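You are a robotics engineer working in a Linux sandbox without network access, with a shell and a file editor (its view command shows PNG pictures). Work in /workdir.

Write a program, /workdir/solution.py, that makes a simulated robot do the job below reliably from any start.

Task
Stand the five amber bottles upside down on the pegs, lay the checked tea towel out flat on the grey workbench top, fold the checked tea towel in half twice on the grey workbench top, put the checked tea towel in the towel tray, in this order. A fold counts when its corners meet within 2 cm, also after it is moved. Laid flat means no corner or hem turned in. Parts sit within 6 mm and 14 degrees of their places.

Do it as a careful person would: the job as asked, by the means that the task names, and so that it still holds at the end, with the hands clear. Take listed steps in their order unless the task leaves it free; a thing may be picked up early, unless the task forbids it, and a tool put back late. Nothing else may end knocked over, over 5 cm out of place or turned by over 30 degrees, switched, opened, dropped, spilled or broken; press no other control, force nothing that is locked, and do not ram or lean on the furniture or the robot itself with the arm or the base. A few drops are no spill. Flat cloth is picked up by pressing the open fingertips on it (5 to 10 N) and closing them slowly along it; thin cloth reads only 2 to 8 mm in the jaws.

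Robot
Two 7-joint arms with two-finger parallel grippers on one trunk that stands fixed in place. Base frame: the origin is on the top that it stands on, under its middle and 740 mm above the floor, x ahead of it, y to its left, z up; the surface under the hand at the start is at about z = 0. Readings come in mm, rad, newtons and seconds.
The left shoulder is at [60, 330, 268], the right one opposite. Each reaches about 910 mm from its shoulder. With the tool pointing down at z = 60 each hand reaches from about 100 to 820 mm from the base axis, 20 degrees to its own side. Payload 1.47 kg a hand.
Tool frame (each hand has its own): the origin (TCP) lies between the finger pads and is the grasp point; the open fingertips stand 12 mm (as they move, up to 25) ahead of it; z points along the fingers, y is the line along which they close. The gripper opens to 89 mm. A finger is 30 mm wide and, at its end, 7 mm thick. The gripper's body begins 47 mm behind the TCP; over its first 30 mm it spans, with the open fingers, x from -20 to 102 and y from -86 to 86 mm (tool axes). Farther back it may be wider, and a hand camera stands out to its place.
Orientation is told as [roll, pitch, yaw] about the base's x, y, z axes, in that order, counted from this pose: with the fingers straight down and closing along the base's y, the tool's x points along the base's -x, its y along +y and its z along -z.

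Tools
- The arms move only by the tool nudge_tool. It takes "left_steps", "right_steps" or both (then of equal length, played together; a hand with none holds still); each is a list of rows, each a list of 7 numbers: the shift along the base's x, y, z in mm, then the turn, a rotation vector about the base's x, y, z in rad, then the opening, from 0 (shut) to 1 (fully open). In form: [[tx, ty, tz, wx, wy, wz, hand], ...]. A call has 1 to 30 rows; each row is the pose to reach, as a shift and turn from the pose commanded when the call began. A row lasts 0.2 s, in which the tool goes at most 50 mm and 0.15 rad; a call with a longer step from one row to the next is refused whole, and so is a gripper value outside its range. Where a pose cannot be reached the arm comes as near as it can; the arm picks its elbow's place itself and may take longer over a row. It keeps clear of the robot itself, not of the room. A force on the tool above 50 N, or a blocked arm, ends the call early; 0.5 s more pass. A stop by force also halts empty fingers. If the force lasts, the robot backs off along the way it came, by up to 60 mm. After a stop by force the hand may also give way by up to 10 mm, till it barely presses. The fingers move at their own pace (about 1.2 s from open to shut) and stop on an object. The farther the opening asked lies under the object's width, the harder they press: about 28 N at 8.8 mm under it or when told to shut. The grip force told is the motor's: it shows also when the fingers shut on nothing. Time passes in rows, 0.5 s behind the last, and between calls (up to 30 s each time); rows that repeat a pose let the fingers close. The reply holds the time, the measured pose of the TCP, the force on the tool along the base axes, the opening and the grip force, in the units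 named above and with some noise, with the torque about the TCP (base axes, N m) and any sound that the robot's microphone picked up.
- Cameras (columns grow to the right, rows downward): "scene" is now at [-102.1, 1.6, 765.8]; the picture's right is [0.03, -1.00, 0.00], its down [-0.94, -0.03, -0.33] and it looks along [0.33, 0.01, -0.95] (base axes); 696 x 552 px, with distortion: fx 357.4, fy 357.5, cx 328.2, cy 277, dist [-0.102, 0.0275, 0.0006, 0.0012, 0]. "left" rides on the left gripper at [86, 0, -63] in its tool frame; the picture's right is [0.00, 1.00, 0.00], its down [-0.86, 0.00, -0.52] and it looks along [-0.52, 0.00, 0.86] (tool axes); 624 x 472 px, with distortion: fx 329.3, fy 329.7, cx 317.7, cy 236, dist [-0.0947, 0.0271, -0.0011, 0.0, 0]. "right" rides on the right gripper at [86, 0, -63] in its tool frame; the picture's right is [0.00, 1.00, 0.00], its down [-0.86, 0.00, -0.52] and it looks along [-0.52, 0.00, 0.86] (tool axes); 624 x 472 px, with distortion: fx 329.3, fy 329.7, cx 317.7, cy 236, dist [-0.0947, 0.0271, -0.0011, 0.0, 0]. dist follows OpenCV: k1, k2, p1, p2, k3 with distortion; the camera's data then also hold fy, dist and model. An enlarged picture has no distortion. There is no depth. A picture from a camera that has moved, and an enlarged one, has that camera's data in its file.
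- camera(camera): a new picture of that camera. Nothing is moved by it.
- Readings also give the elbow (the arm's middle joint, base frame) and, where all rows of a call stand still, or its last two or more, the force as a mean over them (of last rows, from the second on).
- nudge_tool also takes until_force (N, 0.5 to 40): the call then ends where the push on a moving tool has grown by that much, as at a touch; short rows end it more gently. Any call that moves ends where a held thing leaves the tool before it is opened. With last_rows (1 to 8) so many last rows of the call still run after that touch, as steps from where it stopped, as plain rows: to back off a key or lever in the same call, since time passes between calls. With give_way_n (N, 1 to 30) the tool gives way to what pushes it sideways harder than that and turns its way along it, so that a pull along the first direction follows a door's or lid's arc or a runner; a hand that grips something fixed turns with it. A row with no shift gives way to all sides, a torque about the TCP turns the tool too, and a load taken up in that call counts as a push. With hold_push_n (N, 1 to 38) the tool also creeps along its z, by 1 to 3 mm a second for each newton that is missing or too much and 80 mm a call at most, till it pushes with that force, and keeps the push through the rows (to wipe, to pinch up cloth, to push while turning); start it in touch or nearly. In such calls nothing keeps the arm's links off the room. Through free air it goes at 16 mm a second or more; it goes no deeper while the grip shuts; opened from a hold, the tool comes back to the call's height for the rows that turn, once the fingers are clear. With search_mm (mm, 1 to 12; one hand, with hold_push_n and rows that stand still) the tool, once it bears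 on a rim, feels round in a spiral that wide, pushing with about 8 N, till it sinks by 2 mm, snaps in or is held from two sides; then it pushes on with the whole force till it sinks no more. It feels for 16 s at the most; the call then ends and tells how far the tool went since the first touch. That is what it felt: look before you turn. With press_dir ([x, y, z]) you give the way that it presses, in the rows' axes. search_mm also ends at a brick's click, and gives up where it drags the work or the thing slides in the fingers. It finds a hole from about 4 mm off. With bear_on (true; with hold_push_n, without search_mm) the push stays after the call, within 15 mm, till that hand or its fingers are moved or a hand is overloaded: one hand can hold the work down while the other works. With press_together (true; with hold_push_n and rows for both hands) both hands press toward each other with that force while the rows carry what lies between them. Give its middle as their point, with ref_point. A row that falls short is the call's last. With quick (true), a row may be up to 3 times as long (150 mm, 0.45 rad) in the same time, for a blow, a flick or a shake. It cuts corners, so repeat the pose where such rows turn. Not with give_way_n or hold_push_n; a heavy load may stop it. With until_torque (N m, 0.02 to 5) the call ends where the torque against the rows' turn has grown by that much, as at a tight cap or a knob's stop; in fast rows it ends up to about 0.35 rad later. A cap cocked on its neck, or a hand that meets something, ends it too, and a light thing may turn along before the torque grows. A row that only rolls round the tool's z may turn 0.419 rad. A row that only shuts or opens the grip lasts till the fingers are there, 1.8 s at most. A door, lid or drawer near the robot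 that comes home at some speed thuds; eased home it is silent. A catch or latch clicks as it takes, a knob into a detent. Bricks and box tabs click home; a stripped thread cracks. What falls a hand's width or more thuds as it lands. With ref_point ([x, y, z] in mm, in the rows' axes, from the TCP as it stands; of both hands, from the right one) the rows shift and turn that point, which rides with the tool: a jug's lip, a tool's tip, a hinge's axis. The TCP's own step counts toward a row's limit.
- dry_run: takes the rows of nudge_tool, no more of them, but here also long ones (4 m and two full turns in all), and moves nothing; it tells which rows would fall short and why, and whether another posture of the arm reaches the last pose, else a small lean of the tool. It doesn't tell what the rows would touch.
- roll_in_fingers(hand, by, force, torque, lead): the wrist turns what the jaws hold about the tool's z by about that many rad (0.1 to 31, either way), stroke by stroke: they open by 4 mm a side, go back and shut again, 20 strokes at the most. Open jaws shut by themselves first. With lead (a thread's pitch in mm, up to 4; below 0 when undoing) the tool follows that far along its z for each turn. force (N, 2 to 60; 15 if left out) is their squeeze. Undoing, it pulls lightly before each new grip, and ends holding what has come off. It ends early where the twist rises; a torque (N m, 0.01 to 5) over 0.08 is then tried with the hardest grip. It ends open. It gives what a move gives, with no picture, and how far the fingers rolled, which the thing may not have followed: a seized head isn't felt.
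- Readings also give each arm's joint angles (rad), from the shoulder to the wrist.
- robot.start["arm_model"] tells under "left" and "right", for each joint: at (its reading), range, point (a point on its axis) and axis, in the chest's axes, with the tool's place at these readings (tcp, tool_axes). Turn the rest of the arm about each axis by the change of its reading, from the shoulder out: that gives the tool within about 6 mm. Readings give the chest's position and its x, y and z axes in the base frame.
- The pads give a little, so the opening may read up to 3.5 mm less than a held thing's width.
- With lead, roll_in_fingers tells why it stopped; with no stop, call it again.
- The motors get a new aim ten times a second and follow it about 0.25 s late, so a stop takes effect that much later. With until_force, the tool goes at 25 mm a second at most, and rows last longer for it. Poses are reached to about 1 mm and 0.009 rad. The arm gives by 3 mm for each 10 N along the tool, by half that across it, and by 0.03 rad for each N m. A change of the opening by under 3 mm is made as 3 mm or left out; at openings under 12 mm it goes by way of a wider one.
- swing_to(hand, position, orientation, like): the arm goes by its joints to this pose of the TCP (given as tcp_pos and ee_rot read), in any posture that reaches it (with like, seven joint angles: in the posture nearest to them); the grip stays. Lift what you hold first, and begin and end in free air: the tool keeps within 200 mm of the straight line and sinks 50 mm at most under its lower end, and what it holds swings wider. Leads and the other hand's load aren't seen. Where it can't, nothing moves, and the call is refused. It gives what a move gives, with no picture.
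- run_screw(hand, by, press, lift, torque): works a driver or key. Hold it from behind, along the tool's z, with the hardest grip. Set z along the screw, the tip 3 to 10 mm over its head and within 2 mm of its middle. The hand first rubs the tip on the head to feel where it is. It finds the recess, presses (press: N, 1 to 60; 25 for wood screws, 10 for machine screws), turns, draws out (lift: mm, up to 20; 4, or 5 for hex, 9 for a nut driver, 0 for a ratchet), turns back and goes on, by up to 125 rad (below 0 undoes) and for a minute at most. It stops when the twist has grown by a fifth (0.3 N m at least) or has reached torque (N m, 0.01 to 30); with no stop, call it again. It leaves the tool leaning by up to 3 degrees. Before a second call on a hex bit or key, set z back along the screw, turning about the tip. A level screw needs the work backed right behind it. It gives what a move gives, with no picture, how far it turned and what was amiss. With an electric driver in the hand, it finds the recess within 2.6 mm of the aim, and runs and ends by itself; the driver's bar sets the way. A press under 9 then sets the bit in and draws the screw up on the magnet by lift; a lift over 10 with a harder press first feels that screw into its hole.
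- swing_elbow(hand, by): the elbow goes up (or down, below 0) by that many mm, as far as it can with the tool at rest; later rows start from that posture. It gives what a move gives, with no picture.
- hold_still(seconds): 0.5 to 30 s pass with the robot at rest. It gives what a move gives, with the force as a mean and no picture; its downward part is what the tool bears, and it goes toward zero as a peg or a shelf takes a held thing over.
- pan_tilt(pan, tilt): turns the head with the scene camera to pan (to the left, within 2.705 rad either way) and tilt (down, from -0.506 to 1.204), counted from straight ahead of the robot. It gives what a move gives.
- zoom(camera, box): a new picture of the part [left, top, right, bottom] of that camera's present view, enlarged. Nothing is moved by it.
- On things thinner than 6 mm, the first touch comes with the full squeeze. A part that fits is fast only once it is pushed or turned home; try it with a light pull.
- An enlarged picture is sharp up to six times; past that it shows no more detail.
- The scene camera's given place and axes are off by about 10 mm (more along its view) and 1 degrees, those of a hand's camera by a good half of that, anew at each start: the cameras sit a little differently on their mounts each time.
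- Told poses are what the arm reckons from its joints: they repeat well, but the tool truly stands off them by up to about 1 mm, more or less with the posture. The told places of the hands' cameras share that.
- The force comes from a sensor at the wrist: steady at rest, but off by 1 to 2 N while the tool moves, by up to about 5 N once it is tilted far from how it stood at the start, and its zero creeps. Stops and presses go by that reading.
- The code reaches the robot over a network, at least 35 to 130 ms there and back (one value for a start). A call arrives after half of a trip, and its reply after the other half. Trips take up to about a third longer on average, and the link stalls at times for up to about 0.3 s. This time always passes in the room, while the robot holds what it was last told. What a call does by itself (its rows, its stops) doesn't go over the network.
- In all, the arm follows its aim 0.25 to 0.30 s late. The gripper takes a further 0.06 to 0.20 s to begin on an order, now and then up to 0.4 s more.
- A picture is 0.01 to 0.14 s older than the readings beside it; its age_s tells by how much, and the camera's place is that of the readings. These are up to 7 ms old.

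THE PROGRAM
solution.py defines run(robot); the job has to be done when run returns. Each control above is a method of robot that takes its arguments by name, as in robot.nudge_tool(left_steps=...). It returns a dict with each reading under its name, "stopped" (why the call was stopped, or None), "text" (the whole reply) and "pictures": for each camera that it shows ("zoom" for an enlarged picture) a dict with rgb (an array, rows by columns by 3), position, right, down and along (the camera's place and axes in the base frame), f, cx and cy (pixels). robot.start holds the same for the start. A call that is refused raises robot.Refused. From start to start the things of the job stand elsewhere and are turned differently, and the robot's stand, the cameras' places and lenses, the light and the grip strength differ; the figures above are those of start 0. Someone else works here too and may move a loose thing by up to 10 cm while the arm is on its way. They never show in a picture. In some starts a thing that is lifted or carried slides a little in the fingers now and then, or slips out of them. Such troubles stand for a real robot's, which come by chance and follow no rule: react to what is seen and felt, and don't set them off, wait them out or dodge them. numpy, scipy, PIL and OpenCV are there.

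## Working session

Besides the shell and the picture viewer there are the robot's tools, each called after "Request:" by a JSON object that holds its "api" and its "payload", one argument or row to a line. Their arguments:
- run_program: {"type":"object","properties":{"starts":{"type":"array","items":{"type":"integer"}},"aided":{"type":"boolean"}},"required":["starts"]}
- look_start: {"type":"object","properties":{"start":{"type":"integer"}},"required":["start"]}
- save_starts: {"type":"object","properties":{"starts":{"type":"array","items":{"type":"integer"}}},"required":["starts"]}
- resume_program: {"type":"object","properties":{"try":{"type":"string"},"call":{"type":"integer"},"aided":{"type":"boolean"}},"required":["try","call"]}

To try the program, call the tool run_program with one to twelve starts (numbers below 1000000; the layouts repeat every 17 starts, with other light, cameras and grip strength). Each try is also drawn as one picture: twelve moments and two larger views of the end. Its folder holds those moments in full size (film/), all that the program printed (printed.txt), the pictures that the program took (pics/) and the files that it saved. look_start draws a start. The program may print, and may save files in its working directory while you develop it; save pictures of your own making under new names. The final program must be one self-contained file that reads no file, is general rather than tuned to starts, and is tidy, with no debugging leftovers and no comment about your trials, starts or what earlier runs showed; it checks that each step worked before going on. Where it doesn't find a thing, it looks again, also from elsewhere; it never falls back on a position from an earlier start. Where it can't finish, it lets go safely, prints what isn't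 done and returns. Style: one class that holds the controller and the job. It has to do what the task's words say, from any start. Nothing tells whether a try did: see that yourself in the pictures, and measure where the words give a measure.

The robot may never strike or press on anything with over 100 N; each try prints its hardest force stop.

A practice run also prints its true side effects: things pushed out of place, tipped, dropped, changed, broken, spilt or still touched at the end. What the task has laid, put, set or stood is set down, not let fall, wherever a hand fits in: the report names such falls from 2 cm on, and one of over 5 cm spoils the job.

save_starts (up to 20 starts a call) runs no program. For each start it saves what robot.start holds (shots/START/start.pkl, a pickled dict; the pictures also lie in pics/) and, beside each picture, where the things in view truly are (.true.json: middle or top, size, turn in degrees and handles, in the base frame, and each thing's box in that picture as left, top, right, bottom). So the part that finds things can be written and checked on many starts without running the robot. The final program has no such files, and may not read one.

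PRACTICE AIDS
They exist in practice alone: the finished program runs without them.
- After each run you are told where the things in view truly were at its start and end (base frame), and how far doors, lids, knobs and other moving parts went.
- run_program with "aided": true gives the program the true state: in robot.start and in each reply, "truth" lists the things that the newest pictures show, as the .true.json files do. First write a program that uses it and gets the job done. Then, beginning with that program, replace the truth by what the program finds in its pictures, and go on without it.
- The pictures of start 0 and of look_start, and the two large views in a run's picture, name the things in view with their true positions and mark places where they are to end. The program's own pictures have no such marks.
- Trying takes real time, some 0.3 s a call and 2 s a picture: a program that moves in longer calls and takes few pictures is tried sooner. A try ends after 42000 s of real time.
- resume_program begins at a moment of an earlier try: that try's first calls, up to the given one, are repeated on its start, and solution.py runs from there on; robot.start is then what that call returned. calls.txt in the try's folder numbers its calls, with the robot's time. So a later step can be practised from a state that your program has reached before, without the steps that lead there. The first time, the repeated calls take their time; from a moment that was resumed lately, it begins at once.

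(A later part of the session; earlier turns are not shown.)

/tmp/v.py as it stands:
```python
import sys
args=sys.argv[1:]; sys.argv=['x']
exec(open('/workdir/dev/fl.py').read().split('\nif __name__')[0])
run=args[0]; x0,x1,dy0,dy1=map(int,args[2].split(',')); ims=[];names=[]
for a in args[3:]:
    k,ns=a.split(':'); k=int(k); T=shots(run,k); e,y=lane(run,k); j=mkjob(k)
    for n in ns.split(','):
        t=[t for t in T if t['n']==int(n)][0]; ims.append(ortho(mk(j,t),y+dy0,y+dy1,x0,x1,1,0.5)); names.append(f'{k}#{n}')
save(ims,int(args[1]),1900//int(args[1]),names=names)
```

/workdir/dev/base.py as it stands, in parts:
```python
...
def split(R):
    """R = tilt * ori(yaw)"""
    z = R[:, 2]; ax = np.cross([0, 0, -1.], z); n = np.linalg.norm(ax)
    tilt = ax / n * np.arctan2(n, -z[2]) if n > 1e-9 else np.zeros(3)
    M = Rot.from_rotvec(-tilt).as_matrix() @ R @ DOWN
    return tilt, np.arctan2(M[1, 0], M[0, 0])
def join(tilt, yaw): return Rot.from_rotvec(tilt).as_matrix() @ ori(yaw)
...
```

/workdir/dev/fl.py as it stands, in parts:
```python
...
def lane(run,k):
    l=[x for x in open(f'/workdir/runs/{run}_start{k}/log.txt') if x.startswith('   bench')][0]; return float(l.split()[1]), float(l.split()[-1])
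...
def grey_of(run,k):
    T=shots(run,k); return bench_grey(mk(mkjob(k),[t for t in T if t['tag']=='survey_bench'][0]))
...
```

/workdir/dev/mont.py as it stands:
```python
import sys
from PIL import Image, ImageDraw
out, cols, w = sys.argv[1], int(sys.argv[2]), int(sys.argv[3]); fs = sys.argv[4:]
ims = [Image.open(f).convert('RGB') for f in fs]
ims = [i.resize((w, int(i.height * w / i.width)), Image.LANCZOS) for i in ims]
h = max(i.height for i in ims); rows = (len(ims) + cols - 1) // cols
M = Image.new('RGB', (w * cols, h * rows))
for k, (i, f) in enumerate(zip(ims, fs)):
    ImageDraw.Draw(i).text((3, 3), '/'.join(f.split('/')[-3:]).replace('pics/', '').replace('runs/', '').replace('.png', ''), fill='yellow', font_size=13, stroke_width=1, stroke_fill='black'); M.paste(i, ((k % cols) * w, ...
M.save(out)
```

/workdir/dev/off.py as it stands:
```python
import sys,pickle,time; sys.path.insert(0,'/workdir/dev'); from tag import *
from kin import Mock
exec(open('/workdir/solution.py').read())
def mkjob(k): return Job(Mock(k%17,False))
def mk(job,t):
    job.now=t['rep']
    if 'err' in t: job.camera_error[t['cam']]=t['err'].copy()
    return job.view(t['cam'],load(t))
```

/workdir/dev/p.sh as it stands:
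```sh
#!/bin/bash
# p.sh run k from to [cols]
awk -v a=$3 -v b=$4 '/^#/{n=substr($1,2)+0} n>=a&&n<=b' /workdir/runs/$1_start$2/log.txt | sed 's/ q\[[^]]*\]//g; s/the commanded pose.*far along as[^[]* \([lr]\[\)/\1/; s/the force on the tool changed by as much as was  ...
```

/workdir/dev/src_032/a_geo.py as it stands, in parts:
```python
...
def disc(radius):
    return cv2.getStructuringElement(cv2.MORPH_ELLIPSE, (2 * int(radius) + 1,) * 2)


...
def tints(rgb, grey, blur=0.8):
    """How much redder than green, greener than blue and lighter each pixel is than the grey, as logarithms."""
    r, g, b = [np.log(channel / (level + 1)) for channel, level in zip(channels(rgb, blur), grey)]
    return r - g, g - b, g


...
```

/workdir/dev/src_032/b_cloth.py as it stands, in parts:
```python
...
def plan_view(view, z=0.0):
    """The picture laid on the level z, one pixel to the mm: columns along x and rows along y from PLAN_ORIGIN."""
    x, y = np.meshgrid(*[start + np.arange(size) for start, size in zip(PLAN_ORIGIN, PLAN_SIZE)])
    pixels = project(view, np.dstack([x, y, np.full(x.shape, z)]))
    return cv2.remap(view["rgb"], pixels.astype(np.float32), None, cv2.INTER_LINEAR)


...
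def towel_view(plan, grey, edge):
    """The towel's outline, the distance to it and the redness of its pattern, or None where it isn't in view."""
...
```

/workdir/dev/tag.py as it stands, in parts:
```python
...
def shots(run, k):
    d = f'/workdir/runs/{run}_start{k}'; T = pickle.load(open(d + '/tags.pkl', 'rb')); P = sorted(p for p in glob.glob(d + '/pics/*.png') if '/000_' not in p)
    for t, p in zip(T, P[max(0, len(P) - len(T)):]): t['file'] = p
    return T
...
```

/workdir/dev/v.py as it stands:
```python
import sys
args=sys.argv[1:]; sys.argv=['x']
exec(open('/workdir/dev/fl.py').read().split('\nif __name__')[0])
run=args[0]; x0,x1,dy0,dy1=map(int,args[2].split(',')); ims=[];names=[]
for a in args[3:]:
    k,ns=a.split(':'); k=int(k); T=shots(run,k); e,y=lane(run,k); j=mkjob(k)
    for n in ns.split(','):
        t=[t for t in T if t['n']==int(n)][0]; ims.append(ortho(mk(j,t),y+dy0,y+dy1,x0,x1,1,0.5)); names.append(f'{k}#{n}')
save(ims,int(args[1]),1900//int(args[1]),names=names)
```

```bash
cd /workdir; f(){ sed -n "$2,$3p" runs/032_start$1/log.txt | sed 's/the commanded pose.*far along as[^[]* \([lr]\[\)/\1/; s/the force on the tool changed by as much as was asked;/FORCE/; s/ r[0-9]* / /; s/\([0-9]\)\.\([0-9][0-9]\)[0-9]*/\1.\2/g' | cut -c1-330; echo; }; f 111 420 436; f 111 517 527; f 118 290 298; f 118 866 874
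```

```text
#327 see_towel zoom t=666.5  
   pinch right [71.89, -99.17] -0.7 70
#328 attempt_swing swing t=671.8  r[72.1, -99.0, 220.2][-0.22, 0.26, -0.73] F[-0.6, 0.9, 0.0] w22.0 q[1.44, -0.82, -0.2, 2.74, 0.19, 1.31, -1.18]
#329 pinch nudge t=673.6  r[72.2, -99.0, 41.2][-0.00, -0.00, -0.69] F[-0.6, 0.5, -0.2] w69.5 q[1.44, -0.41, 0.11, 3.08, 0.09, 0.48, -0.98]
#330 pinch nudge t=674.8  r[72.3, -99.4, 28.7][-0.00, -0.00, -0.69] F[-0.5, 0.2, -0.2] w69.5 q[1.44, -0.34, 0.12, 3.08, 0.09, 0.4, -0.98]
#331 pinch nudge t=675.7  r[72.3, -99.5, 28.8][-0.00, -0.00, -0.69] F[-0.6, 0.4, -0.2] w69.5 q[1.44, -0.34, 0.12, 3.09, 0.09, 0.4, -0.98]
#332 let_go nudge t=677.5  r[71.6, -99.9, 103.4][0.00, -0.00, -0.69] F[-0.6, 0.2, -0.7] w59.7 q[1.42, -0.71, 0.13, 3.02, 0.12, 0.83, -1.0]
#333 ascend nudge t=679.9  r[71.1, -98.7, 204.0][-0.22, 0.26, -0.72] F[-0.4, 0.7, -0.1] w59.7 q[1.4, -0.8, -0.17, 2.77, 0.22, 1.27, -1.23]
#334 attempt_swing swing t=682.9  r[469.8, -258.1, 319.9][-0.00, 0.00, -1.94] F[-0.7, 0.3, -0.1] w59.7 q[0.19, -0.22, -0.02, 2.0, -0.0, 1.35, -1.02]
#335 see_towel zoom t=682.9  
   pinch right [74.11, 58.87] -0.79 70
#336 attempt_swing swing t=686.4  r[73.4, 58.5, 219.6][0.00, 0.00, -0.78] F[-0.6, 0.4, -0.2] w59.7 q[1.5, -0.26, 0.03, 2.34, 0.01, 1.06, -0.83]
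#337 pinch nudge t=688.0  r[75.3, 58.9, 62.5][-0.00, -0.00, -0.78] F[-0.9, 0.3, -0.1] w69.5 q[1.46, 0.05, 0.07, 2.53, -0.0, 0.56, -0.82]
   TROUBLE a pose was out of reach
#338 let_go nudge t=691.3  l[469.8, 321.8, 395.0][-0.00, 0.00, 1.94] F[0.6, 0.1, 0.2] w50.4 q[0.04, -0.21, -0.02, 1.78, -0.0, 1.56, -1.18]
#339 attempt_swing swing t=692.3  l[470.4, 321.7, 319.9][0.0, 0.00, 1.94] F[0.1, 0.1, 0.3] w50.4 q[0.04, -0.23, -0.02, 2.02, -0.0, 1.35, -1.18]
#340 let_go nudge t=694.3  r[74.8, 59.3, 138.3][0.00, 0.00, -0.78] F[-1.0, 0.6, 0.1] w49.6 q[1.45, -0.14, 0.08, 2.47, 0.02, 0.81, -0.83]

   state 2 [[46, -125], [504, -125], [508, 191], [54, 191]] [458.0, 315.8, 454.6, 316.3] [2.3, 3.0, 2.4, 12.2]
   STATE 0
#406 find_tray zoom t=821.1  
   tray [344.38, 420.25, 1.23]
#407 see_towel zoom t=821.1  
   pinch right [74.86, 59.06] -0.77 70
#408 attempt_swing swing t=826.3  r[75.2, 59.3, 220.0][-0.00, 0.0, -0.77] F[-0.7, -0.1, -0.3] w22.0 q[1.49, -0.26, 0.04, 2.33, 0.01, 1.07, -0.85]
#409 pinch nudge t=827.8 stopped in row 5 (right hand): the arm was blocked (arm near the robot's body); the commanded pose is now the measured one r[74.9, 58.3, 103.3][-0.00, -0.00, -0.77] F[-0.7, -0.2, -0.7] w69.9 q[1.45, -0.06, 0.08, 2.5, 0.01, 0.7, -0.84]
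   TROUBLE stopped in row 5 (right hand): the arm was blocked (arm near the robot's body); the commanded pose is now the measured one
#410 let_go nudge t=830.8  l[469.7, 322.3, 394.8][-0.00, 0.00, 1.94] F[0.6, 0.2, 0.2] w50.4 q[-0.0, -0.21, 0.02, 1.79, 0.0, 1.56, -1.18]
#411 attempt_swing swing t=831.8  l[470.0, 322.2, 319.8][0.0, 0.00, 1.94] F[0.3, 0.4, 0.1] w50.4 q[0.0, -0.24, 0.02, 2.02, 0.0, 1.35, -1.18]

#220 pinch nudge t=382.5  l[383.1, -25.5, 27.5][-0.00, 0.0, 0.24] F[-0.1, 0.0, 0.5] w45.5 q[0.47, 0.4, 0.36, 2.2, -0.25, 0.58, -1.88]
#221 pinch nudge t=386.7  l[384.6, -27.4, 26.2][-0.00, -0.00, 0.24] F[-0.5, -0.3, 7.8] w2.8 q[0.48, 0.41, 0.35, 2.19, -0.26, 0.58, -1.88]
#222 pinch_corner nudge t=388.0  l[383.5, -25.9, 71.8][0.0, -0.00, 0.24] F[0.0, 0.0, 0.2] w2.8 q[0.44, 0.3, 0.4, 2.19, -0.18, 0.69, -1.93]
#223 together nudge t=391.6  l[537.6, 153.0, 440.9][-0.04, -0.04, 0.23] F[-1.7, -10.5, -0.2] w2.8 q[0.15, 0.15, 0.23, 1.26, -0.02, 1.68, -2.53] r[538.3, -8.9, 441.7][-0.31, 0.04, 2.34] F[1.6, 10.5, 0.0] w2.8 q[0.31, 0.14, 0.31, 1.36, -0.04, 1.33, 1.4]
#224 stretch nudge t=392.7 stopped in row 2 (right hand): FORCE l[538.5, 151.5, 441.1][-0.03, -0.03, 0.23] F[-0.9, -4.6, 0.5] w2.8 q[0.16, 0.16, 0.23, 1.25, -0.03, 1.69, -2.53] r[536.1, -7.2, 443.8][-0.32, 0.04, 2.35] F[0.6, 4.7, -0.4] w2.8 q[0.31, 0.13, 0.31, 1.38, -0.03, 1.32, 1.4]
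   short 176
#225 together nudge t=399.0  l[155.7, 151.3, 53.3][0.09, 0.41, 0.27] F[-3.2, -24.6, 1.1] w3.5 q[0.46, -0.34, 0.36, 2.93, 0.56, 0.92, -2.52] r[156.4, -2.8, 56.1][-0.03, -0.08, 3.12] F[4.1, 24.7, -1.6] w5.2 q[0.61, -0.09, 0.66, 2.7, 0.3, 0.52, 1.03]
   TROUBLE a pose was out of reach
#226 let_go nudge t=401.7  l[183.1, 163.7, 117.7][0.12, 0.41, 0.29] F[1.0, 0.3, -0.7] w50.0 q[0.39, -0.5, 0.28, 2.81, 0.4, 1.21, -2.48]

   STATE 0
#697 find_tray zoom t=1506.8  
   tray [319.3, 426.42, -0.25]
#698 see_towel zoom t=1506.8  
   pinch right [70.75, -60.45] -0.82 70
#699 attempt_swing swing t=1511.7  r[71.5, -60.3, 219.7][-0.11, 0.10, -0.82] F[-0.1, -0.2, 0.6] w22.0 q[1.49, -0.7, -0.07, 2.66, 0.11, 1.2, -0.92]
#700 pinch nudge t=1513.1  r[70.5, -60.2, 106.6][-0.04, 0.04, -0.81] F[0.0, -0.2, 0.3] w70.5 q[1.48, -0.5, 0.01, 2.89, 0.1, 0.77, -0.9]
   TROUBLE a pose was out of reach
#701 let_go nudge t=1516.1  l[470.0, 362.3, 395.0][-0.00, 0.00, 1.94] F[-0.3, -0.4, 0.2] w50.0 q[-0.03, -0.2, -0.04, 1.78, -0.01, 1.56, -1.27]
```

```bash
cd /workdir; cat dev/orth.py | head -40; grep -n "see_towel\|^   state\|^   push\|^   aim\|STATE\|TROUBLE" runs/032_start109/log.txt | sed -n '/STATE 1/,$p' | cut -c1-170 | head -70
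```

```text
exec(open('/workdir/dev/off.py').read())
from PIL import Image
import subprocess
E21=pickle.load(open('/workdir/dev/head021.pkl','rb'))
def ortho(view,y0,y1,x0=0,x1=620,z=0,s=1.0):
    X,Y=np.meshgrid(np.arange(x1,x0,-s),np.arange(y1,y0,-s),indexing='ij')
    u=project(view,np.stack([X,Y,np.full(X.shape,z)],-1)).astype(np.float32)
    return cv2.remap(view['rgb'],u[...,0],u[...,1],cv2.INTER_LINEAR)
def save(ims,cols,w,out='/tmp/a.png',names=None):
    fs=[]
    for i,im in enumerate(ims):
        f=f'/tmp/{names[i] if names else i}.png'; Image.fromarray(np.clip(im,0,255).astype(np.uint8)).save(f); fs.append(f)
    subprocess.run(['python3','/workdir/dev/mont.py',out,str(cols),str(w),*fs])
394:   STATE 1
397:   push [6.49, -0.62] 0.0
401:#300 see_towel zoom t=565.9 r1  
402:   push [31.61, 10.19] 0.0
406:#304 see_towel zoom t=572.2 r1  
407:   push [10.69, 13.4] 0.0
420:#317 see_towel zoom t=604.0 r1  
421:   state 2 [[69, -93], [538, -87], [530, 228], [70, 224]] [468.8, 314.6, 460.1, 316.3] [1.0, 5.5, 5.0, 0.3]
422:   STATE 2
425:   push [-9.44, -4.96] 0.0
429:#323 see_towel zoom t=614.9 r1  
430:   push [23.91, 19.25] 0.0
434:#327 see_towel zoom t=620.2 r2  
435:   push [14.0, 15.4] 0.0
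442:#334 see_towel zoom t=633.8 r2  
443:   aim [268.0, 265.0] [74.39, 18.12] 3.6
451:#342 see_towel zoom t=650.0 r1  
452:   state 3 [[265, -88], [496, -91], [500, 230], [272, 231]] [230.8, 321.0, 228.1, 319.5] [4.0, 0.5, -0.2, 1.2]
453:   STATE 3
465:#353 see_towel zoom t=671.6 r2  
466:   state 4 [[215, -42], [543, -43], [538, 183], [215, 185]] [328.5, 226.7, 322.9, 226.6] [3.9, 2.7, -0.1, 1.8]
467:   STATE 4
470:   push [2.73, 2.58] 0.0
474:#359 see_towel zoom t=684.4 r1  
475:   push [22.72, 17.02] 0.0
481:   TROUBLE the towel's edge was missed
486:#369 see_towel zoom t=707.7 r1  
487:   state 5 [[231, -42], [556, -43], [569, 184], [231, 185]] [324.8, 226.6, 337.5, 227.4] [3.2, 4.0, 6.6, 1.8]
488:   STATE 0
491:#371 see_towel zoom t=707.7 r2  
501:#380 see_towel zoom t=730.4 r2  
504:#383 see_towel zoom t=739.2 r3  
507:#386 see_towel zoom t=747.4 r2  
520:#397 see_towel zoom t=777.4 r2  
531:#406 see_towel zoom t=800.7 r2  
536:#410 see_towel zoom t=806.7 r2  
551:#423 see_towel zoom t=847.0 r2  
552:   state 2 [[103, -80], [551, -84], [541, 241], [95, 203]] [447.5, 325.0, 446.7, 283.2] [16.1, 6.0, 6.5, 21.8]
553:   STATE 1
556:   push [4.39, 13.4] 0.0
560:#429 see_towel zoom t=856.0 r1  
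561:   push [28.26, 11.4] 0.0
565:#433 see_towel zoom t=861.8 r1  
566:   push [30.22, 14.27] -2.39
579:#446 see_towel zoom t=892.6 r2  
580:   state 2 [[50, -91], [508, -122], [524, 193], [70, 224]] [459.1, 315.6, 454.6, 315.2] [0.1, 5.2, 0.2, 2.5]
581:   STATE 2
584:   push [-9.65, -24.7] 19.78
588:#452 see_towel zoom t=903.7 r2  
589:   push [20.18, 19.79] 0.0
596:#459 see_towel zoom t=917.2 r2  
597:   aim [272.92, 268.0] [55.41, 18.74] 1.32
605:#467 see_towel zoom t=932.6 r1  
606:   state 3 [[264, -103], [495, -104], [502, 215], [275, 225]] [231.3, 319.8, 226.9, 328.3] [10.3, 0.6, -1.5, 3.8]
607:   STATE 3
619:#478 see_towel zoom t=955.0 r1  
620:   state 4 [[213, -39], [536, -44], [540, 184], [209, 184]] [323.0, 227.8, 331.2, 223.8] [4.4, -1.9, 0.1, 9.8]
621:   STATE 4
624:   push [4.87, 2.06] 0.0
628:#484 see_towel zoom t=967.8 r1  
629:   push [15.24, 17.47] 0.0
636:#491 see_towel zoom t=980.3 r2  
637:   aim [340.0, 342.0] [23.06, 18.68] 4.51
645:#499 see_towel zoom t=998.2 r1  
646:   state 5 [[343, -36], [507, -37], [507, 194], [335, 188]] [164.2, 231.6, 172.0, 224.2] [2.1, 1.0, -0.6, 10.2]
647:   STATE 5
655:#507 see_towel zoom t=1015.6 r1  
668:#518 see_towel zoom t=1030.3 r2  
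671:   push [-60.31, -58.6] 0.0
675:#524 see_towel zoom t=1045.4 r1  
```

```bash
cd /workdir; grep -n "see_towel\|^   state" runs/032_start109/log.txt | sed -n '/#524/,+4p' | cut -c1-170; python3 dev/fl.py 032 4 s 109:300,304,323,327,359,369,452,484
```

```text
675:#524 see_towel zoom t=1045.4 r1  
692:#539 see_towel zoom t=1077.5 r3  
693:   state 6 [[337, 279], [474, 257], [509, 484], [351, 504]] [138.2, 229.1, 159.4, 225.4] [9.0, 2.8, -2.0, 5.3]
707:#550 see_towel zoom t=1093.0 r3  
708:#551 see_towel zoom t=1093.0 r2  
```

View /tmp/a.png

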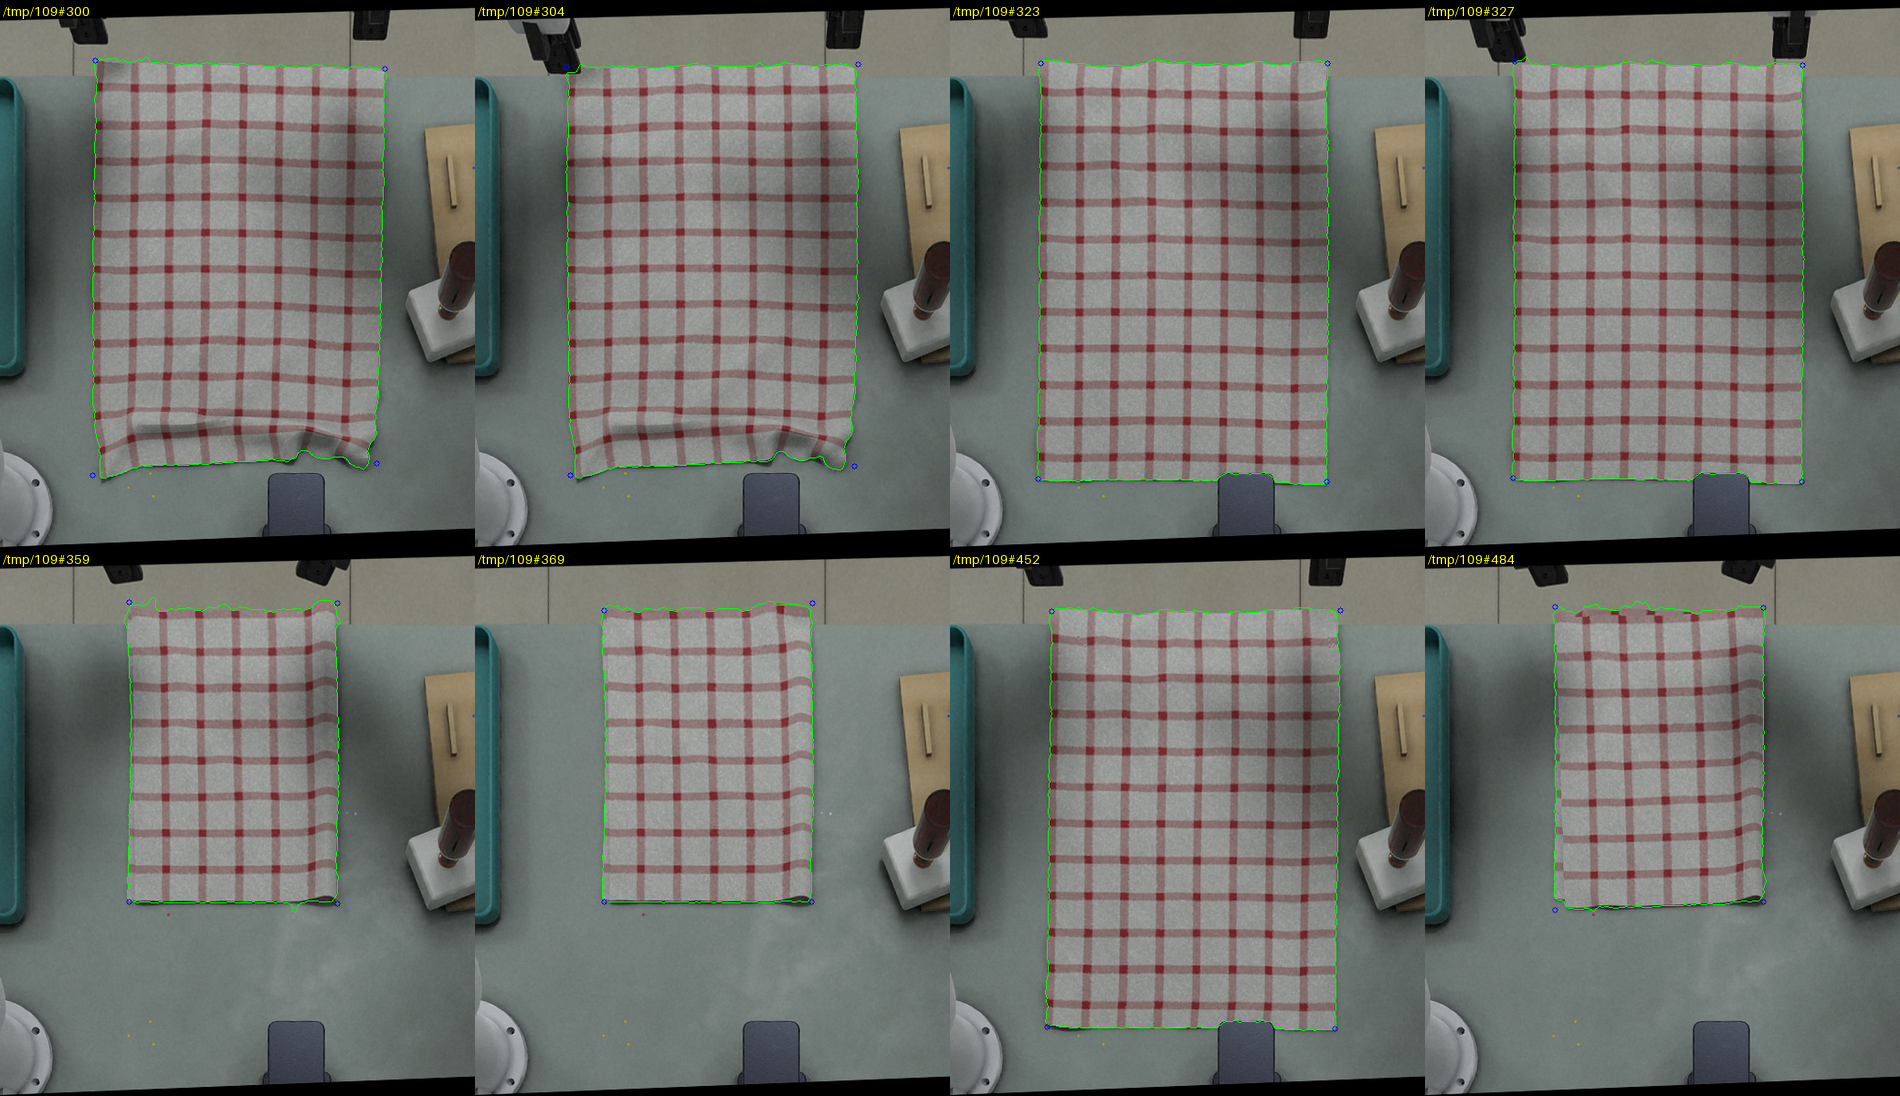

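```bash
cd /workdir; cat dev/off.py; cat > /tmp/tint.py <<'E'
import sys; sys.argv=['x']
exec(open('/workdir/dev/fl.py').read().split('\nif __name__')[0])
import glob
for run in ('031','032'):
  for d in sorted(glob.glob(f'/workdir/runs/{run}_start*')):
    k=int(d.split('start')[1])
    try: e,y=lane(run,k)
    except Exception: continue
    L=open(d+'/log.txt').read().split('\n'); ns=[int(L[i-1].split()[0][1:]) for i,l in enumerate(L) if l.startswith('   push') and 'see_towel' in L[i-1]]
    if not ns: continue
    T=shots(run,k); g=grey_of(run,k); j=mkjob(k); t=[t for t in T if t['n']==ns[len(ns)//2]][0]; p=plan_view(mk(j,t),1); tw=towel_view(p,g,e)
    X=np.arange(660)[None]+0*p[...,0].astype(int); dist=tw['distance']; red,yel,lig=tints(p,g,1.5)
    bare=(dist>20)&(dist<130)&(X<e-2)&(abs(red)<.04)&(abs(lig)<.5); red,yel,lig=tints(p,p[bare].mean(0),1.5)
    fl=(dist>8)&(dist<100)&(X>e+6)&(lig>-.5); cl=(dist<-4)&(X>e-40)&(cv2.dilate(red,disc(4))<0.16)
    s=lambda m:' '.join('%6.3f±%.3f'%(np.median(a[m]),1.48*np.median(abs(a[m]-np.median(a[m])))) for a in (red,yel,lig))
    print(k,'floor',s(fl),'| cloth',s(cl))
E
python3 /tmp/tint.py
```

```text
import sys,pickle,time; sys.path.insert(0,'/workdir/dev'); from tag import *
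from kin import Mock
exec(open('/workdir/solution.py').read())
def mkjob(k): return Job(Mock(k%17,False))
def mk(job,t):
    job.now=t['rep']
    if 'err' in t: job.camera_error[t['cam']]=t['err'].copy()
    return job.view(t['cam'],load(t))
100 floor  0.080±0.004  0.061±0.005  0.152±0.019 | cloth  0.055±0.002 -0.008±0.002  0.338±0.019
85 floor  0.083±0.004  0.065±0.005  0.165±0.013 | cloth  0.058±0.003 -0.005±0.003  0.373±0.029
86 floor  0.084±0.005  0.064±0.005  0.157±0.013 | cloth  0.061±0.003 -0.006±0.003  0.381±0.025
87 floor  0.081±0.004  0.062±0.004  0.108±0.014 | cloth  0.056±0.002 -0.008±0.002  0.320±0.020
89 floor  0.079±0.004  0.065±0.006  0.159±0.020 | cloth  0.053±0.002 -0.006±0.002  0.345±0.026
90 floor  0.085±0.003  0.063±0.004  0.136±0.013 | cloth  0.060±0.002 -0.008±0.002  0.326±0.021
93 floor  0.088±0.003  0.068±0.005  0.154±0.011 | cloth  0.061±0.002 -0.006±0.002  0.376±0.028
96 floor  0.087±0.004  0.066±0.005  0.152±0.012 | cloth  0.063±0.003 -0.007±0.003  0.339±0.027
99 floor  0.087±0.003  0.067±0.005  0.124±0.011 | cloth  0.060±0.002 -0.007±0.002  0.342±0.021
102 floor  0.082±0.003  0.060±0.004  0.175±0.016 | cloth  0.056±0.002 -0.010±0.002  0.371±0.026
103 floor  0.081±0.004  0.068±0.005  0.153±0.011 | cloth  0.056±0.003 -0.005±0.002  0.382±0.031
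105 floor  0.091±0.006  0.069±0.008  0.143±0.019 | cloth  0.065±0.004 -0.005±0.003  0.347±0.019
106 floor  0.077±0.006  0.060±0.007  0.103±0.013 | cloth  0.049±0.005 -0.009±0.003  0.311±0.036
108 floor  0.078±0.004  0.068±0.006  0.139±0.018 | cloth  0.053±0.002 -0.001±0.002  0.341±0.028
109 floor  0.086±0.005  0.065±0.008  0.165±0.016 | cloth  0.061±0.004 -0.007±0.003  0.364±0.027
110 floor  0.088±0.006  0.069±0.009  0.140±0.020 | cloth  0.061±0.006 -0.015±0.006  0.324±0.035
111 floor  0.087±0.003  0.062±0.005  0.173±0.013 | cloth  0.062±0.002 -0.011±0.002  0.401±0.026
112 floor  0.083±0.004  0.064±0.005  0.152±0.017 | cloth  0.056±0.004 -0.014±0.003  0.329±0.024
114 floor  0.081±0.004  0.061±0.005  0.096±0.015 | cloth  0.056±0.002 -0.010±0.002  0.326±0.028
115 floor  0.088±0.003  0.071±0.006  0.163±0.023 | cloth  0.060±0.002 -0.016±0.002  0.355±0.020
118 floor  0.082±0.005  0.065±0.006  0.154±0.013 | cloth  0.058±0.003 -0.004±0.003  0.357±0.028
```

```bash
cd /workdir; for d in runs/031_start* runs/032_start*; do echo -n "${d##*/}: "; grep -B1 "^   STATE 2" $d/log.txt | grep "state" | sed 's/.*\]\] //' | tr '\n' '|'; echo; done; grep -h -A3 "^   STATE 1" runs/030_start*/log.txt | head -0; python3 - <<'E'
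import re,glob
for d in sorted(glob.glob('/workdir/runs/030_start*')+glob.glob('/workdir/runs/029_start*')):
    L=open(d+'/log.txt').read().split('\n')
    for i,l in enumerate(L):
        if l.startswith('   STATE 1') or l.startswith('   STATE 2'):
            T=[x for x in L[i-4:i] if x.startswith('   T ')]
            if T: print(d[-11:],l[-1],L[i-1].split(']] ')[1],T[-1][5:])
E
```

```text
031_start100: [454.3, 314.5, 459.5, 315.7] [0.6, 1.6, 3.4, 3.7]|
031_start85: [459.4, 318.1, 455.9, 316.8] [0.9, 4.3, 2.1, 8.4]|
031_start86: [463.8, 317.4, 468.4, 315.8] [-0.6, 8.6, 7.4, 1.4]|
031_start87: [454.0, 313.4, 455.4, 318.8] [-0.2, 4.0, -2.8, 1.6]|
031_start88: 
031_start89: [444.0, 310.2, 452.2, 308.1] [3.5, 6.8, -1.0, 9.2]|
031_start90: [465.5, 314.5, 454.2, 315.4] [1.2, 7.5, 0.8, 3.6]|
031_start91: 
031_start93: [467.5, 315.6, 465.7, 317.4] [0.8, 0.4, 1.2, 2.1]|[456.8, 315.2, 463.5, 316.9] [2.2, 0.3, -1.4, 1.4]|[458.3, 315.9, 463.4, 317.3] [2.0, -0.7, -1.7, 1.5]|[458.0, 316.4, 463.2, 317.6] [1.4, -0.6, -1.8, 1.5]|[455.0, 318.5, 455.8, 308.6] [-3.5, 1.6, 2.4, 6.2]|
031_start95: 
031_start96: [459.2, 318.4, 451.8, 312.5] [0.2, 8.2, 9.9, 4.2]|
031_start99: [455.7, 317.7, 455.5, 309.5] [0.5, 3.4, -0.4, 1.4]|
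032_start102: [456.3, 318.1, 461.3, 315.3] [4.1, 1.4, 2.6, -0.7]|
032_start103: [456.8, 318.9, 463.7, 317.8] [5.3, 2.7, 6.0, 2.7]|
032_start105: [457.8, 315.1, 457.8, 316.8] [1.6, 1.4, 1.5, 0.9]|
032_start106: [457.2, 314.3, 458.0, 316.9] [1.3, 2.1, 6.2, 4.6]|
032_start108: 
032_start109: [468.8, 314.6, 460.1, 316.3] [1.0, 5.5, 5.0, 0.3]|[459.1, 315.6, 454.6, 315.2] [0.1, 5.2, 0.2, 2.5]|
032_start110: [455.9, 318.8, 457.1, 311.8] [1.5, 8.6, 4.7, 6.4]|
032_start111: [457.3, 318.0, 456.8, 318.5] [1.1, 1.9, 9.2, 0.9]|[456.6, 317.3, 456.5, 318.1] [1.0, 1.3, 9.6, 0.6]|
032_start112: [454.3, 316.3, 462.2, 313.7] [6.0, 2.7, 9.6, 1.0]|
032_start114: [456.3, 315.3, 457.3, 315.1] [1.6, -0.2, 4.0, 8.5]|
032_start115: [454.5, 313.7, 453.4, 317.3] [-0.3, 0.5, 1.4, 0.5]|
032_start118: 
029_start53 1 [456.2, 318.8, 441.6, 305.6] [30.5, 7.8, 3.9, 2.2] [[550, -48, -14], [138, -52, 1], [115, 214, 28], [529, 263, 18]] 0.95 spread 509.5
029_start53 1 [453.3, 316.4, 455.7, 314.3] [1.3, 20.6, 2.4, -0.5] [[64, -56, 12], [487, -47, 20], [520, 245, 1], [66, 257, 1]] 1.0 spread 546.5
029_start53 1 [452.6, 316.9, 458.8, 318.4] [19.7, 3.3, -1.3, 3.6] [[508, -74, 1], [84, -26, 1], [69, 259, 14], [523, 243, 6]] 1.0 spread 551.2
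029_start53 1 [452.6, 317.5, 456.4, 316.5] [1.8, 19.9, 0.3, 0.7] [[65, -53, 11], [491, -40, 15], [526, 249, 1], [69, 261, 1]] 1.0 spread 551.2
029_start53 2 [451.8, 317.4, 457.6, 316.4] [6.9, 2.5, 0.7, 1.4] [[514, -38, 1], [63, -48, 1], [50, 257, 12], [505, 277, 5]] 1.0 spread 549.9
029_start54 1 [440.8, 317.3, 456.8, 299.4] [14.0, 4.6, 6.4, 7.2] [[94, 221, 1], [533, 211, 1], [532, -96, 9], [126, -58, 17]] 0.96 spread 540.7
029_start54 2 [459.5, 314.6, 455.7, 314.9] [0.5, 6.1, 1.0, 9.3] [[522, 229, 9], [81, 215, 11], [69, -89, 1], [521, -82, 1]] 0.99 spread 553.5
029_start55 1 [436.7, 320.3, 455.1, 291.9] [7.3, 8.3, 6.8, -0.3] [[122, -50, 1], [529, -37, 15], [530, 266, 1], [77, 225, 1]] 0.94 spread 522.6
029_start55 1 [460.3, 317.3, 452.6, 308.0] [5.7, 11.9, 4.4, -0.4] [[115, -70, 1], [541, -8, 20], [524, 292, 1], [75, 233, 1]] 0.98 spread 546.2
029_start57 1 [455.9, 317.7, 443.1, 301.0] [8.3, 0.1, 7.6, 11.4] [[102, -80, 1], [549, -49, 8], [528, 260, 1], [89, 192, 6]] 0.95 spread 545.0
029_start57 2 [460.0, 314.9, 456.1, 314.0] [-0.4, 6.7, -1.4, -0.1] [[523, -45, 17], [71, -48, 1], [70, 264, 1], [527, 261, 5]] 1.0 spread 550.8
029_start59 1 [449.8, 319.3, 442.2, 312.6] [-3.6, 7.2, 3.1, 11.5] [[522, -261, 3], [79, -200, 1], [122, 97, 1], [561, 44, 8]] 0.98 spread 540.3
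029_start59 2 [452.5, 315.1, 454.1, 315.4] [-2.5, 0.5, 5.8, 2.4] [[59, -217, 10], [503, -202, 17], [503, 107, 7], [51, 93, 1]] 0.99 spread 549.7
029_start62 1 [422.9, 319.8, 440.4, 302.7] [4.8, -0.6, 1.5, 0.3] [[138, -169, 1], [527, -188, 8], [541, 128, 5], [92, 123, 1]] 0.93 spread 534.8
029_start62 2 [463.2, 316.7, 463.7, 316.1] [0.3, -0.4, -0.2, 0.1] [[523, -182, 14], [70, -178, 1], [72, 138, 2], [529, 131, 9]] 1.0 spread 553.4
029_start63 1 [451.0, 317.7, 445.5, 306.2] [-0.4, 3.2, 4.2, 11.5] [[539, -126, 7], [90, -87, 1], [114, 205, 1], [559, 177, 4]] 0.98 spread 538.7
029_start63 2 [457.6, 315.0, 455.9, 315.0] [1.1, -1.6, 1.9, 2.3] [[73, -96, 1], [528, -63, 8], [506, 245, 9], [54, 216, 1]] 1.0 spread 551.2
029_start64 1 [437.3, 317.8, 455.6, 306.5] [6.9, -0.4, 3.4, 0.5] [[125, -96, 1], [545, -78, 8], [533, 233, 3], [80, 201, 1]] 0.97 spread 542.3
029_start64 2 [455.8, 314.3, 456.0, 317.3] [0.5, 6.5, -2.6, -0.6] [[496, -106, 12], [48, -79, 1], [67, 234, 1], [521, 199, 15]] 1.0 spread 548.8
029_start64 1 [377.0, 317.7, 451.7, 302.8] [-0.7, 0.9, 6.4, 6.4] [[150, -81, 13], [510, -107, 11], [539, 205, 1], [97, 214, 5]] 0.88 spread 523.1
029_start64 2 [454.3, 314.1, 455.7, 318.5] [1.3, 3.9, 2.6, 1.5] [[519, -54, 1], [67, -84, 1], [47, 229, 1], [503, 256, 1]] 1.0 spread 552.9
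030_start68 1 [458.2, 317.1, 447.9, 294.3] [2.1, 8.9, 7.1, 6.7] [[537, -107, 1], [85, -99, 1], [108, 197, 2], [537, 200, 3]] 0.96 spread 541.9
030_start68 2 [455.0, 312.8, 462.1, 315.4] [1.5, -0.8, 4.4, -0.6] [[68, -119, 1], [524, -116, 2], [524, 195, 8], [69, 195, 1]] 0.99 spread 553.7
030_start69 1 [462.9, 320.4, 404.1, 284.3] [10.9, 12.7, 11.0, 4.1] [[528, -209, 5], [78, -163, 1], [128, 107, 1], [503, 86, 14]] 0.85 spread 509.8
030_start69 2 [457.2, 315.3, 460.8, 315.8] [3.1, 1.2, 6.0, 1.7] [[69, -192, 1], [524, -193, 1], [524, 119, 1], [71, 120, 1]] 1.0 spread 551.1
030_start70 1 [452.2, 317.6, 428.5, 297.0] [-0.6, 6.4, 11.1, 6.6] [[543, -94, 5], [93, -94, 1], [103, 194, 5], [510, 200, 20]] 0.92 spread 525.9
030_start70 1 [459.7, 315.9, 451.7, 317.8] [3.9, -0.2, 1.1, 10.3] [[47, -51, 1], [502, -66, 9], [509, 245, 9], [60, 249, 1]] 1.0 spread 548.7
030_start70 2 [456.1, 317.1, 456.1, 319.2] [-0.7, 4.7, 4.3, 1.0] [[521, -57, 3], [65, -54, 1], [68, 261, 3], [516, 244, 19]] 1.0 spread 553.5
030_start72 2 [454.4, 316.8, 455.3, 307.9] [-2.5, 3.8, 1.7, 6.1] [[543, -47, 3], [91, -50, 1], [87, 254, 1], [534, 265, 3]] 0.99 spread 546.4
030_start73 1 [439.4, 318.0, 454.8, 299.4] [20.3, -0.1, 0.6, 16.1] [[548, 227, 0], [108, 199, 1], [107, -58, 1], [554, -87, 4]] 0.93 spread 529.8
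030_start73 2 [457.5, 315.7, 457.6, 316.6] [1.5, 1.9, 4.4, 0.5] [[73, 214, 3], [517, 171, 18], [508, -134, 1], [52, -100, 1]] 1.0 spread 557.1
030_start75 1 [452.3, 321.6, 456.2, 297.2] [2.9, 12.9, 0.5, 29.1] [[543, 232, 1], [113, 204, 1], [97, -73, 16], [546, -80, 1]] 0.96 spread 540.5
030_start75 1 [449.5, 316.1, 460.8, 314.8] [27.1, 1.7, 9.4, 1.2] [[73, 229, 7], [508, 176, 30], [506, -119, 1], [79, -59, 30]] 0.99 spread 555.5
030_start75 1 [467.2, 318.2, 456.4, 314.3] [0.4, 12.3, 0.7, -0.4] [[531, 223, 1], [74, 223, 5], [71, -93, 5], [527, -90, 1]] 1.0 spread 558.1
030_start75 2 [465.3, 318.2, 457.6, 316.1] [1.7, 9.2, 0.9, 0.4] [[71, 229, 7], [528, 225, 1], [526, -93, 1], [71, -86, 12]] 1.0 spread 557.4
030_start76 1 [457.2, 315.7, 454.9, 307.4] [4.2, 10.1, 6.0, 14.1] [[520, -244, 3], [81, -192, 1], [108, 99, 1], [545, 55, 13]] 0.97 spread 536.1
030_start76 2 [463.9, 314.8, 457.5, 317.0] [1.2, -0.7, 4.0, 2.3] [[71, -216, 8], [527, -214, 3], [524, 95, 7], [71, 98, 1]] 1.0 spread 552.5
030_start77 1 [439.0, 332.8, 466.9, 228.9] [-3.2, 4.6, 12.2, 19.3] [[111, -100, 23], [542, -102, 3], [538, 212, 1], [147, 150, 11]] 0.92 spread 529.3
030_start77 2 [457.2, 314.9, 459.4, 315.1] [6.4, 1.6, 1.1, -0.6] [[528, -129, 1], [76, -126, 17], [71, 185, 2], [522, 178, 18]] 1.0 spread 554.5
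030_start82 1 [448.6, 322.1, 383.5, 226.2] [16.8, 14.8, 2.7, 5.2] [[513, -203, 10], [91, -104, 1], [137, 95, 1], [496, 108, 7]] 0.72 spread 479.9
030_start82 2 [467.6, 314.8, 466.6, 316.0] [0.5, 1.7, 6.7, -0.3] [[68, -191, 1], [521, -188, 15], [524, 121, 7], [69, 124, 3]] 0.98 spread 552.6
030_start83 1 [468.4, 320.6, 369.8, 304.7] [8.1, 8.9, 0.6, -0.4] [[539, -22, 11], [91, -34, 1], [111, 257, 14], [477, 279, 13]] 0.84 spread 510.9
030_start83 2 [461.8, 313.8, 454.9, 315.5] [0.1, 3.5, 0.5, 1.0] [[67, -47, 1], [518, -42, 14], [524, 270, 1], [68, 267, 1]] 1.0 spread 556.2
```

```bash
cd /workdir; for a in 108:437 102:274 109:263 108:301 102:292; do k=${a%:*}; n=${a#*:}; dev/p.sh 032 $k $((n-5)) $n 210 | grep -v "^   "; echo; done | cut -c1-190
```

```text
#432 together nudge t=945.0  l[515.8, 351.0, 99.9][-0.00, 0.00, -3.14] F[0.2, -0.4, -0.3] w2.6 r[515.3, -52.9, 99.5][0.00, 0.00, 3.14] F[0.0, 0.7, 0.5] w2.3
#433 see_towel zoom t=945.0  
#434 take_flap nudge t=946.5  l[485.7, 338.6, 85.4][-0.00, 0.00, -3.14] F[0.5, -0.2, -0.2] w2.6
#435 let_go nudge t=948.9  l[485.2, 338.9, 160.6][-0.00, 0.00, -3.14] F[0.2, -0.3, 0.2] w54.5
#436 take_flap nudge t=950.3  l[485.0, 339.1, 234.5][-0.00, 0.00, -3.14] F[0.1, -0.1, -0.3] w54.5 r[520.4, -56.3, 84.1][-0.17, -0.24, -3.11] F[0.1, 0.6, 0.0] w2.3
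#437 see_towel zoom t=950.3  

#269 together nudge t=508.4  l[514.7, 307.8, 100.6][0.0, 0.0, 3.13] F[0.6, 0.0, -0.7] w2.4 r[514.2, -153.9, 99.4][0.00, -0.00, 3.14] F[0.0, 0.6, 0.0] w2.4
#270 see_towel zoom t=508.4  
#271 take_flap nudge t=509.9  l[484.4, 296.6, 85.8][0.0, 0.00, 3.13] F[0.1, 0.2, -0.5] w2.4
#272 let_go nudge t=512.4  l[484.0, 296.6, 160.3][0.0, 0.00, 3.13] F[0.2, 1.0, -0.4] w54.5
#273 take_flap nudge t=514.0  l[484.1, 296.1, 235.8][0.0, 0.00, 3.13] F[0.2, 1.0, -0.6] w54.5 r[521.2, -157.4, 83.1][-0.17, -0.25, -3.12] F[0.5, 0.0, -0.5] w2.4
#274 see_towel zoom t=514.0  

#258 together nudge t=464.7  l[514.5, 328.2, 100.3][0.0, 0.00, -3.14] F[0.0, -0.6, -0.1] w2.5 r[513.9, -117.8, 101.4][0.0, -0.00, -3.13] F[0.0, 0.3, -0.7] w3.5
#259 see_towel zoom t=464.7  
#260 take_flap nudge t=466.3  r[484.3, -105.8, 86.5][0.0, -0.00, -3.13] F[-0.1, -0.5, -0.9] w3.5
#261 let_go nudge t=468.9  r[484.3, -105.7, 161.1][0.0, -0.00, -3.13] F[0.0, -0.3, -1.0] w53.5
#262 take_flap nudge t=471.1  l[520.6, 332.7, 84.1][0.17, -0.25, 3.12] F[0.7, -0.4, -0.1] w2.5 r[485.1, -106.6, 234.7][0.0, -0.00, -3.13] F[-0.5, -0.6, -0.5] w53.5
#263 see_towel zoom t=471.1  

#296 together nudge t=590.0  l[514.2, 336.8, 100.4][-0.00, 0.00, -3.14] F[0.4, -0.5, -0.1] w4.0 r[514.7, -38.8, 99.4][0.0, 0.00, -3.14] F[0.0, 0.6, 0.2] w2.6
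#297 see_towel zoom t=590.0  
#298 take_flap nudge t=591.4  r[484.8, -26.8, 85.8][0.00, 0.00, -3.14] F[-0.3, 0.3, 0.3] w2.6
#299 let_go nudge t=593.8  r[484.3, -26.9, 159.4][0.00, 0.00, -3.14] F[-0.1, -0.2, 0.1] w54.1
#300 take_flap nudge t=595.3  l[520.3, 341.1, 84.9][0.17, -0.25, 3.11] F[0.3, 0.0, 0.0] w4.0 r[484.9, -27.3, 235.1][0.00, 0.00, 3.14] F[0.0, -0.2, 0.6] w54.1
#301 see_towel zoom t=595.3  

#287 together nudge t=555.4  l[515.9, 296.1, 99.8][-0.00, -0.00, 3.13] F[0.0, -0.4, -0.8] w2.9 r[514.8, -143.3, 99.4][0.00, -0.00, 3.13] F[0.1, 0.8, -0.2] w2.4
#288 see_towel zoom t=555.4  
#289 take_flap nudge t=556.9  l[485.1, 284.9, 84.4][-0.00, -0.00, 3.14] F[0.4, 0.0, -0.6] w2.9
#290 let_go nudge t=559.3  l[485.3, 284.4, 159.6][-0.00, -0.00, 3.14] F[0.2, 0.7, -1.1] w53.5
#291 take_flap nudge t=560.7  l[485.4, 284.4, 235.0][-0.00, -0.00, 3.14] F[0.1, 0.5, -0.7] w53.5 r[520.4, -147.2, 84.5][-0.17, -0.24, -3.11] F[0.5, 0.0, -0.1] w2.4
#292 see_towel zoom t=560.7  
```

```bash
cd /workdir; python3 dev/v.py 032 4 120,640,-270,340 108:433,437 102:270,274 109:259,263 108:297,301
```

```text
(no output)
```

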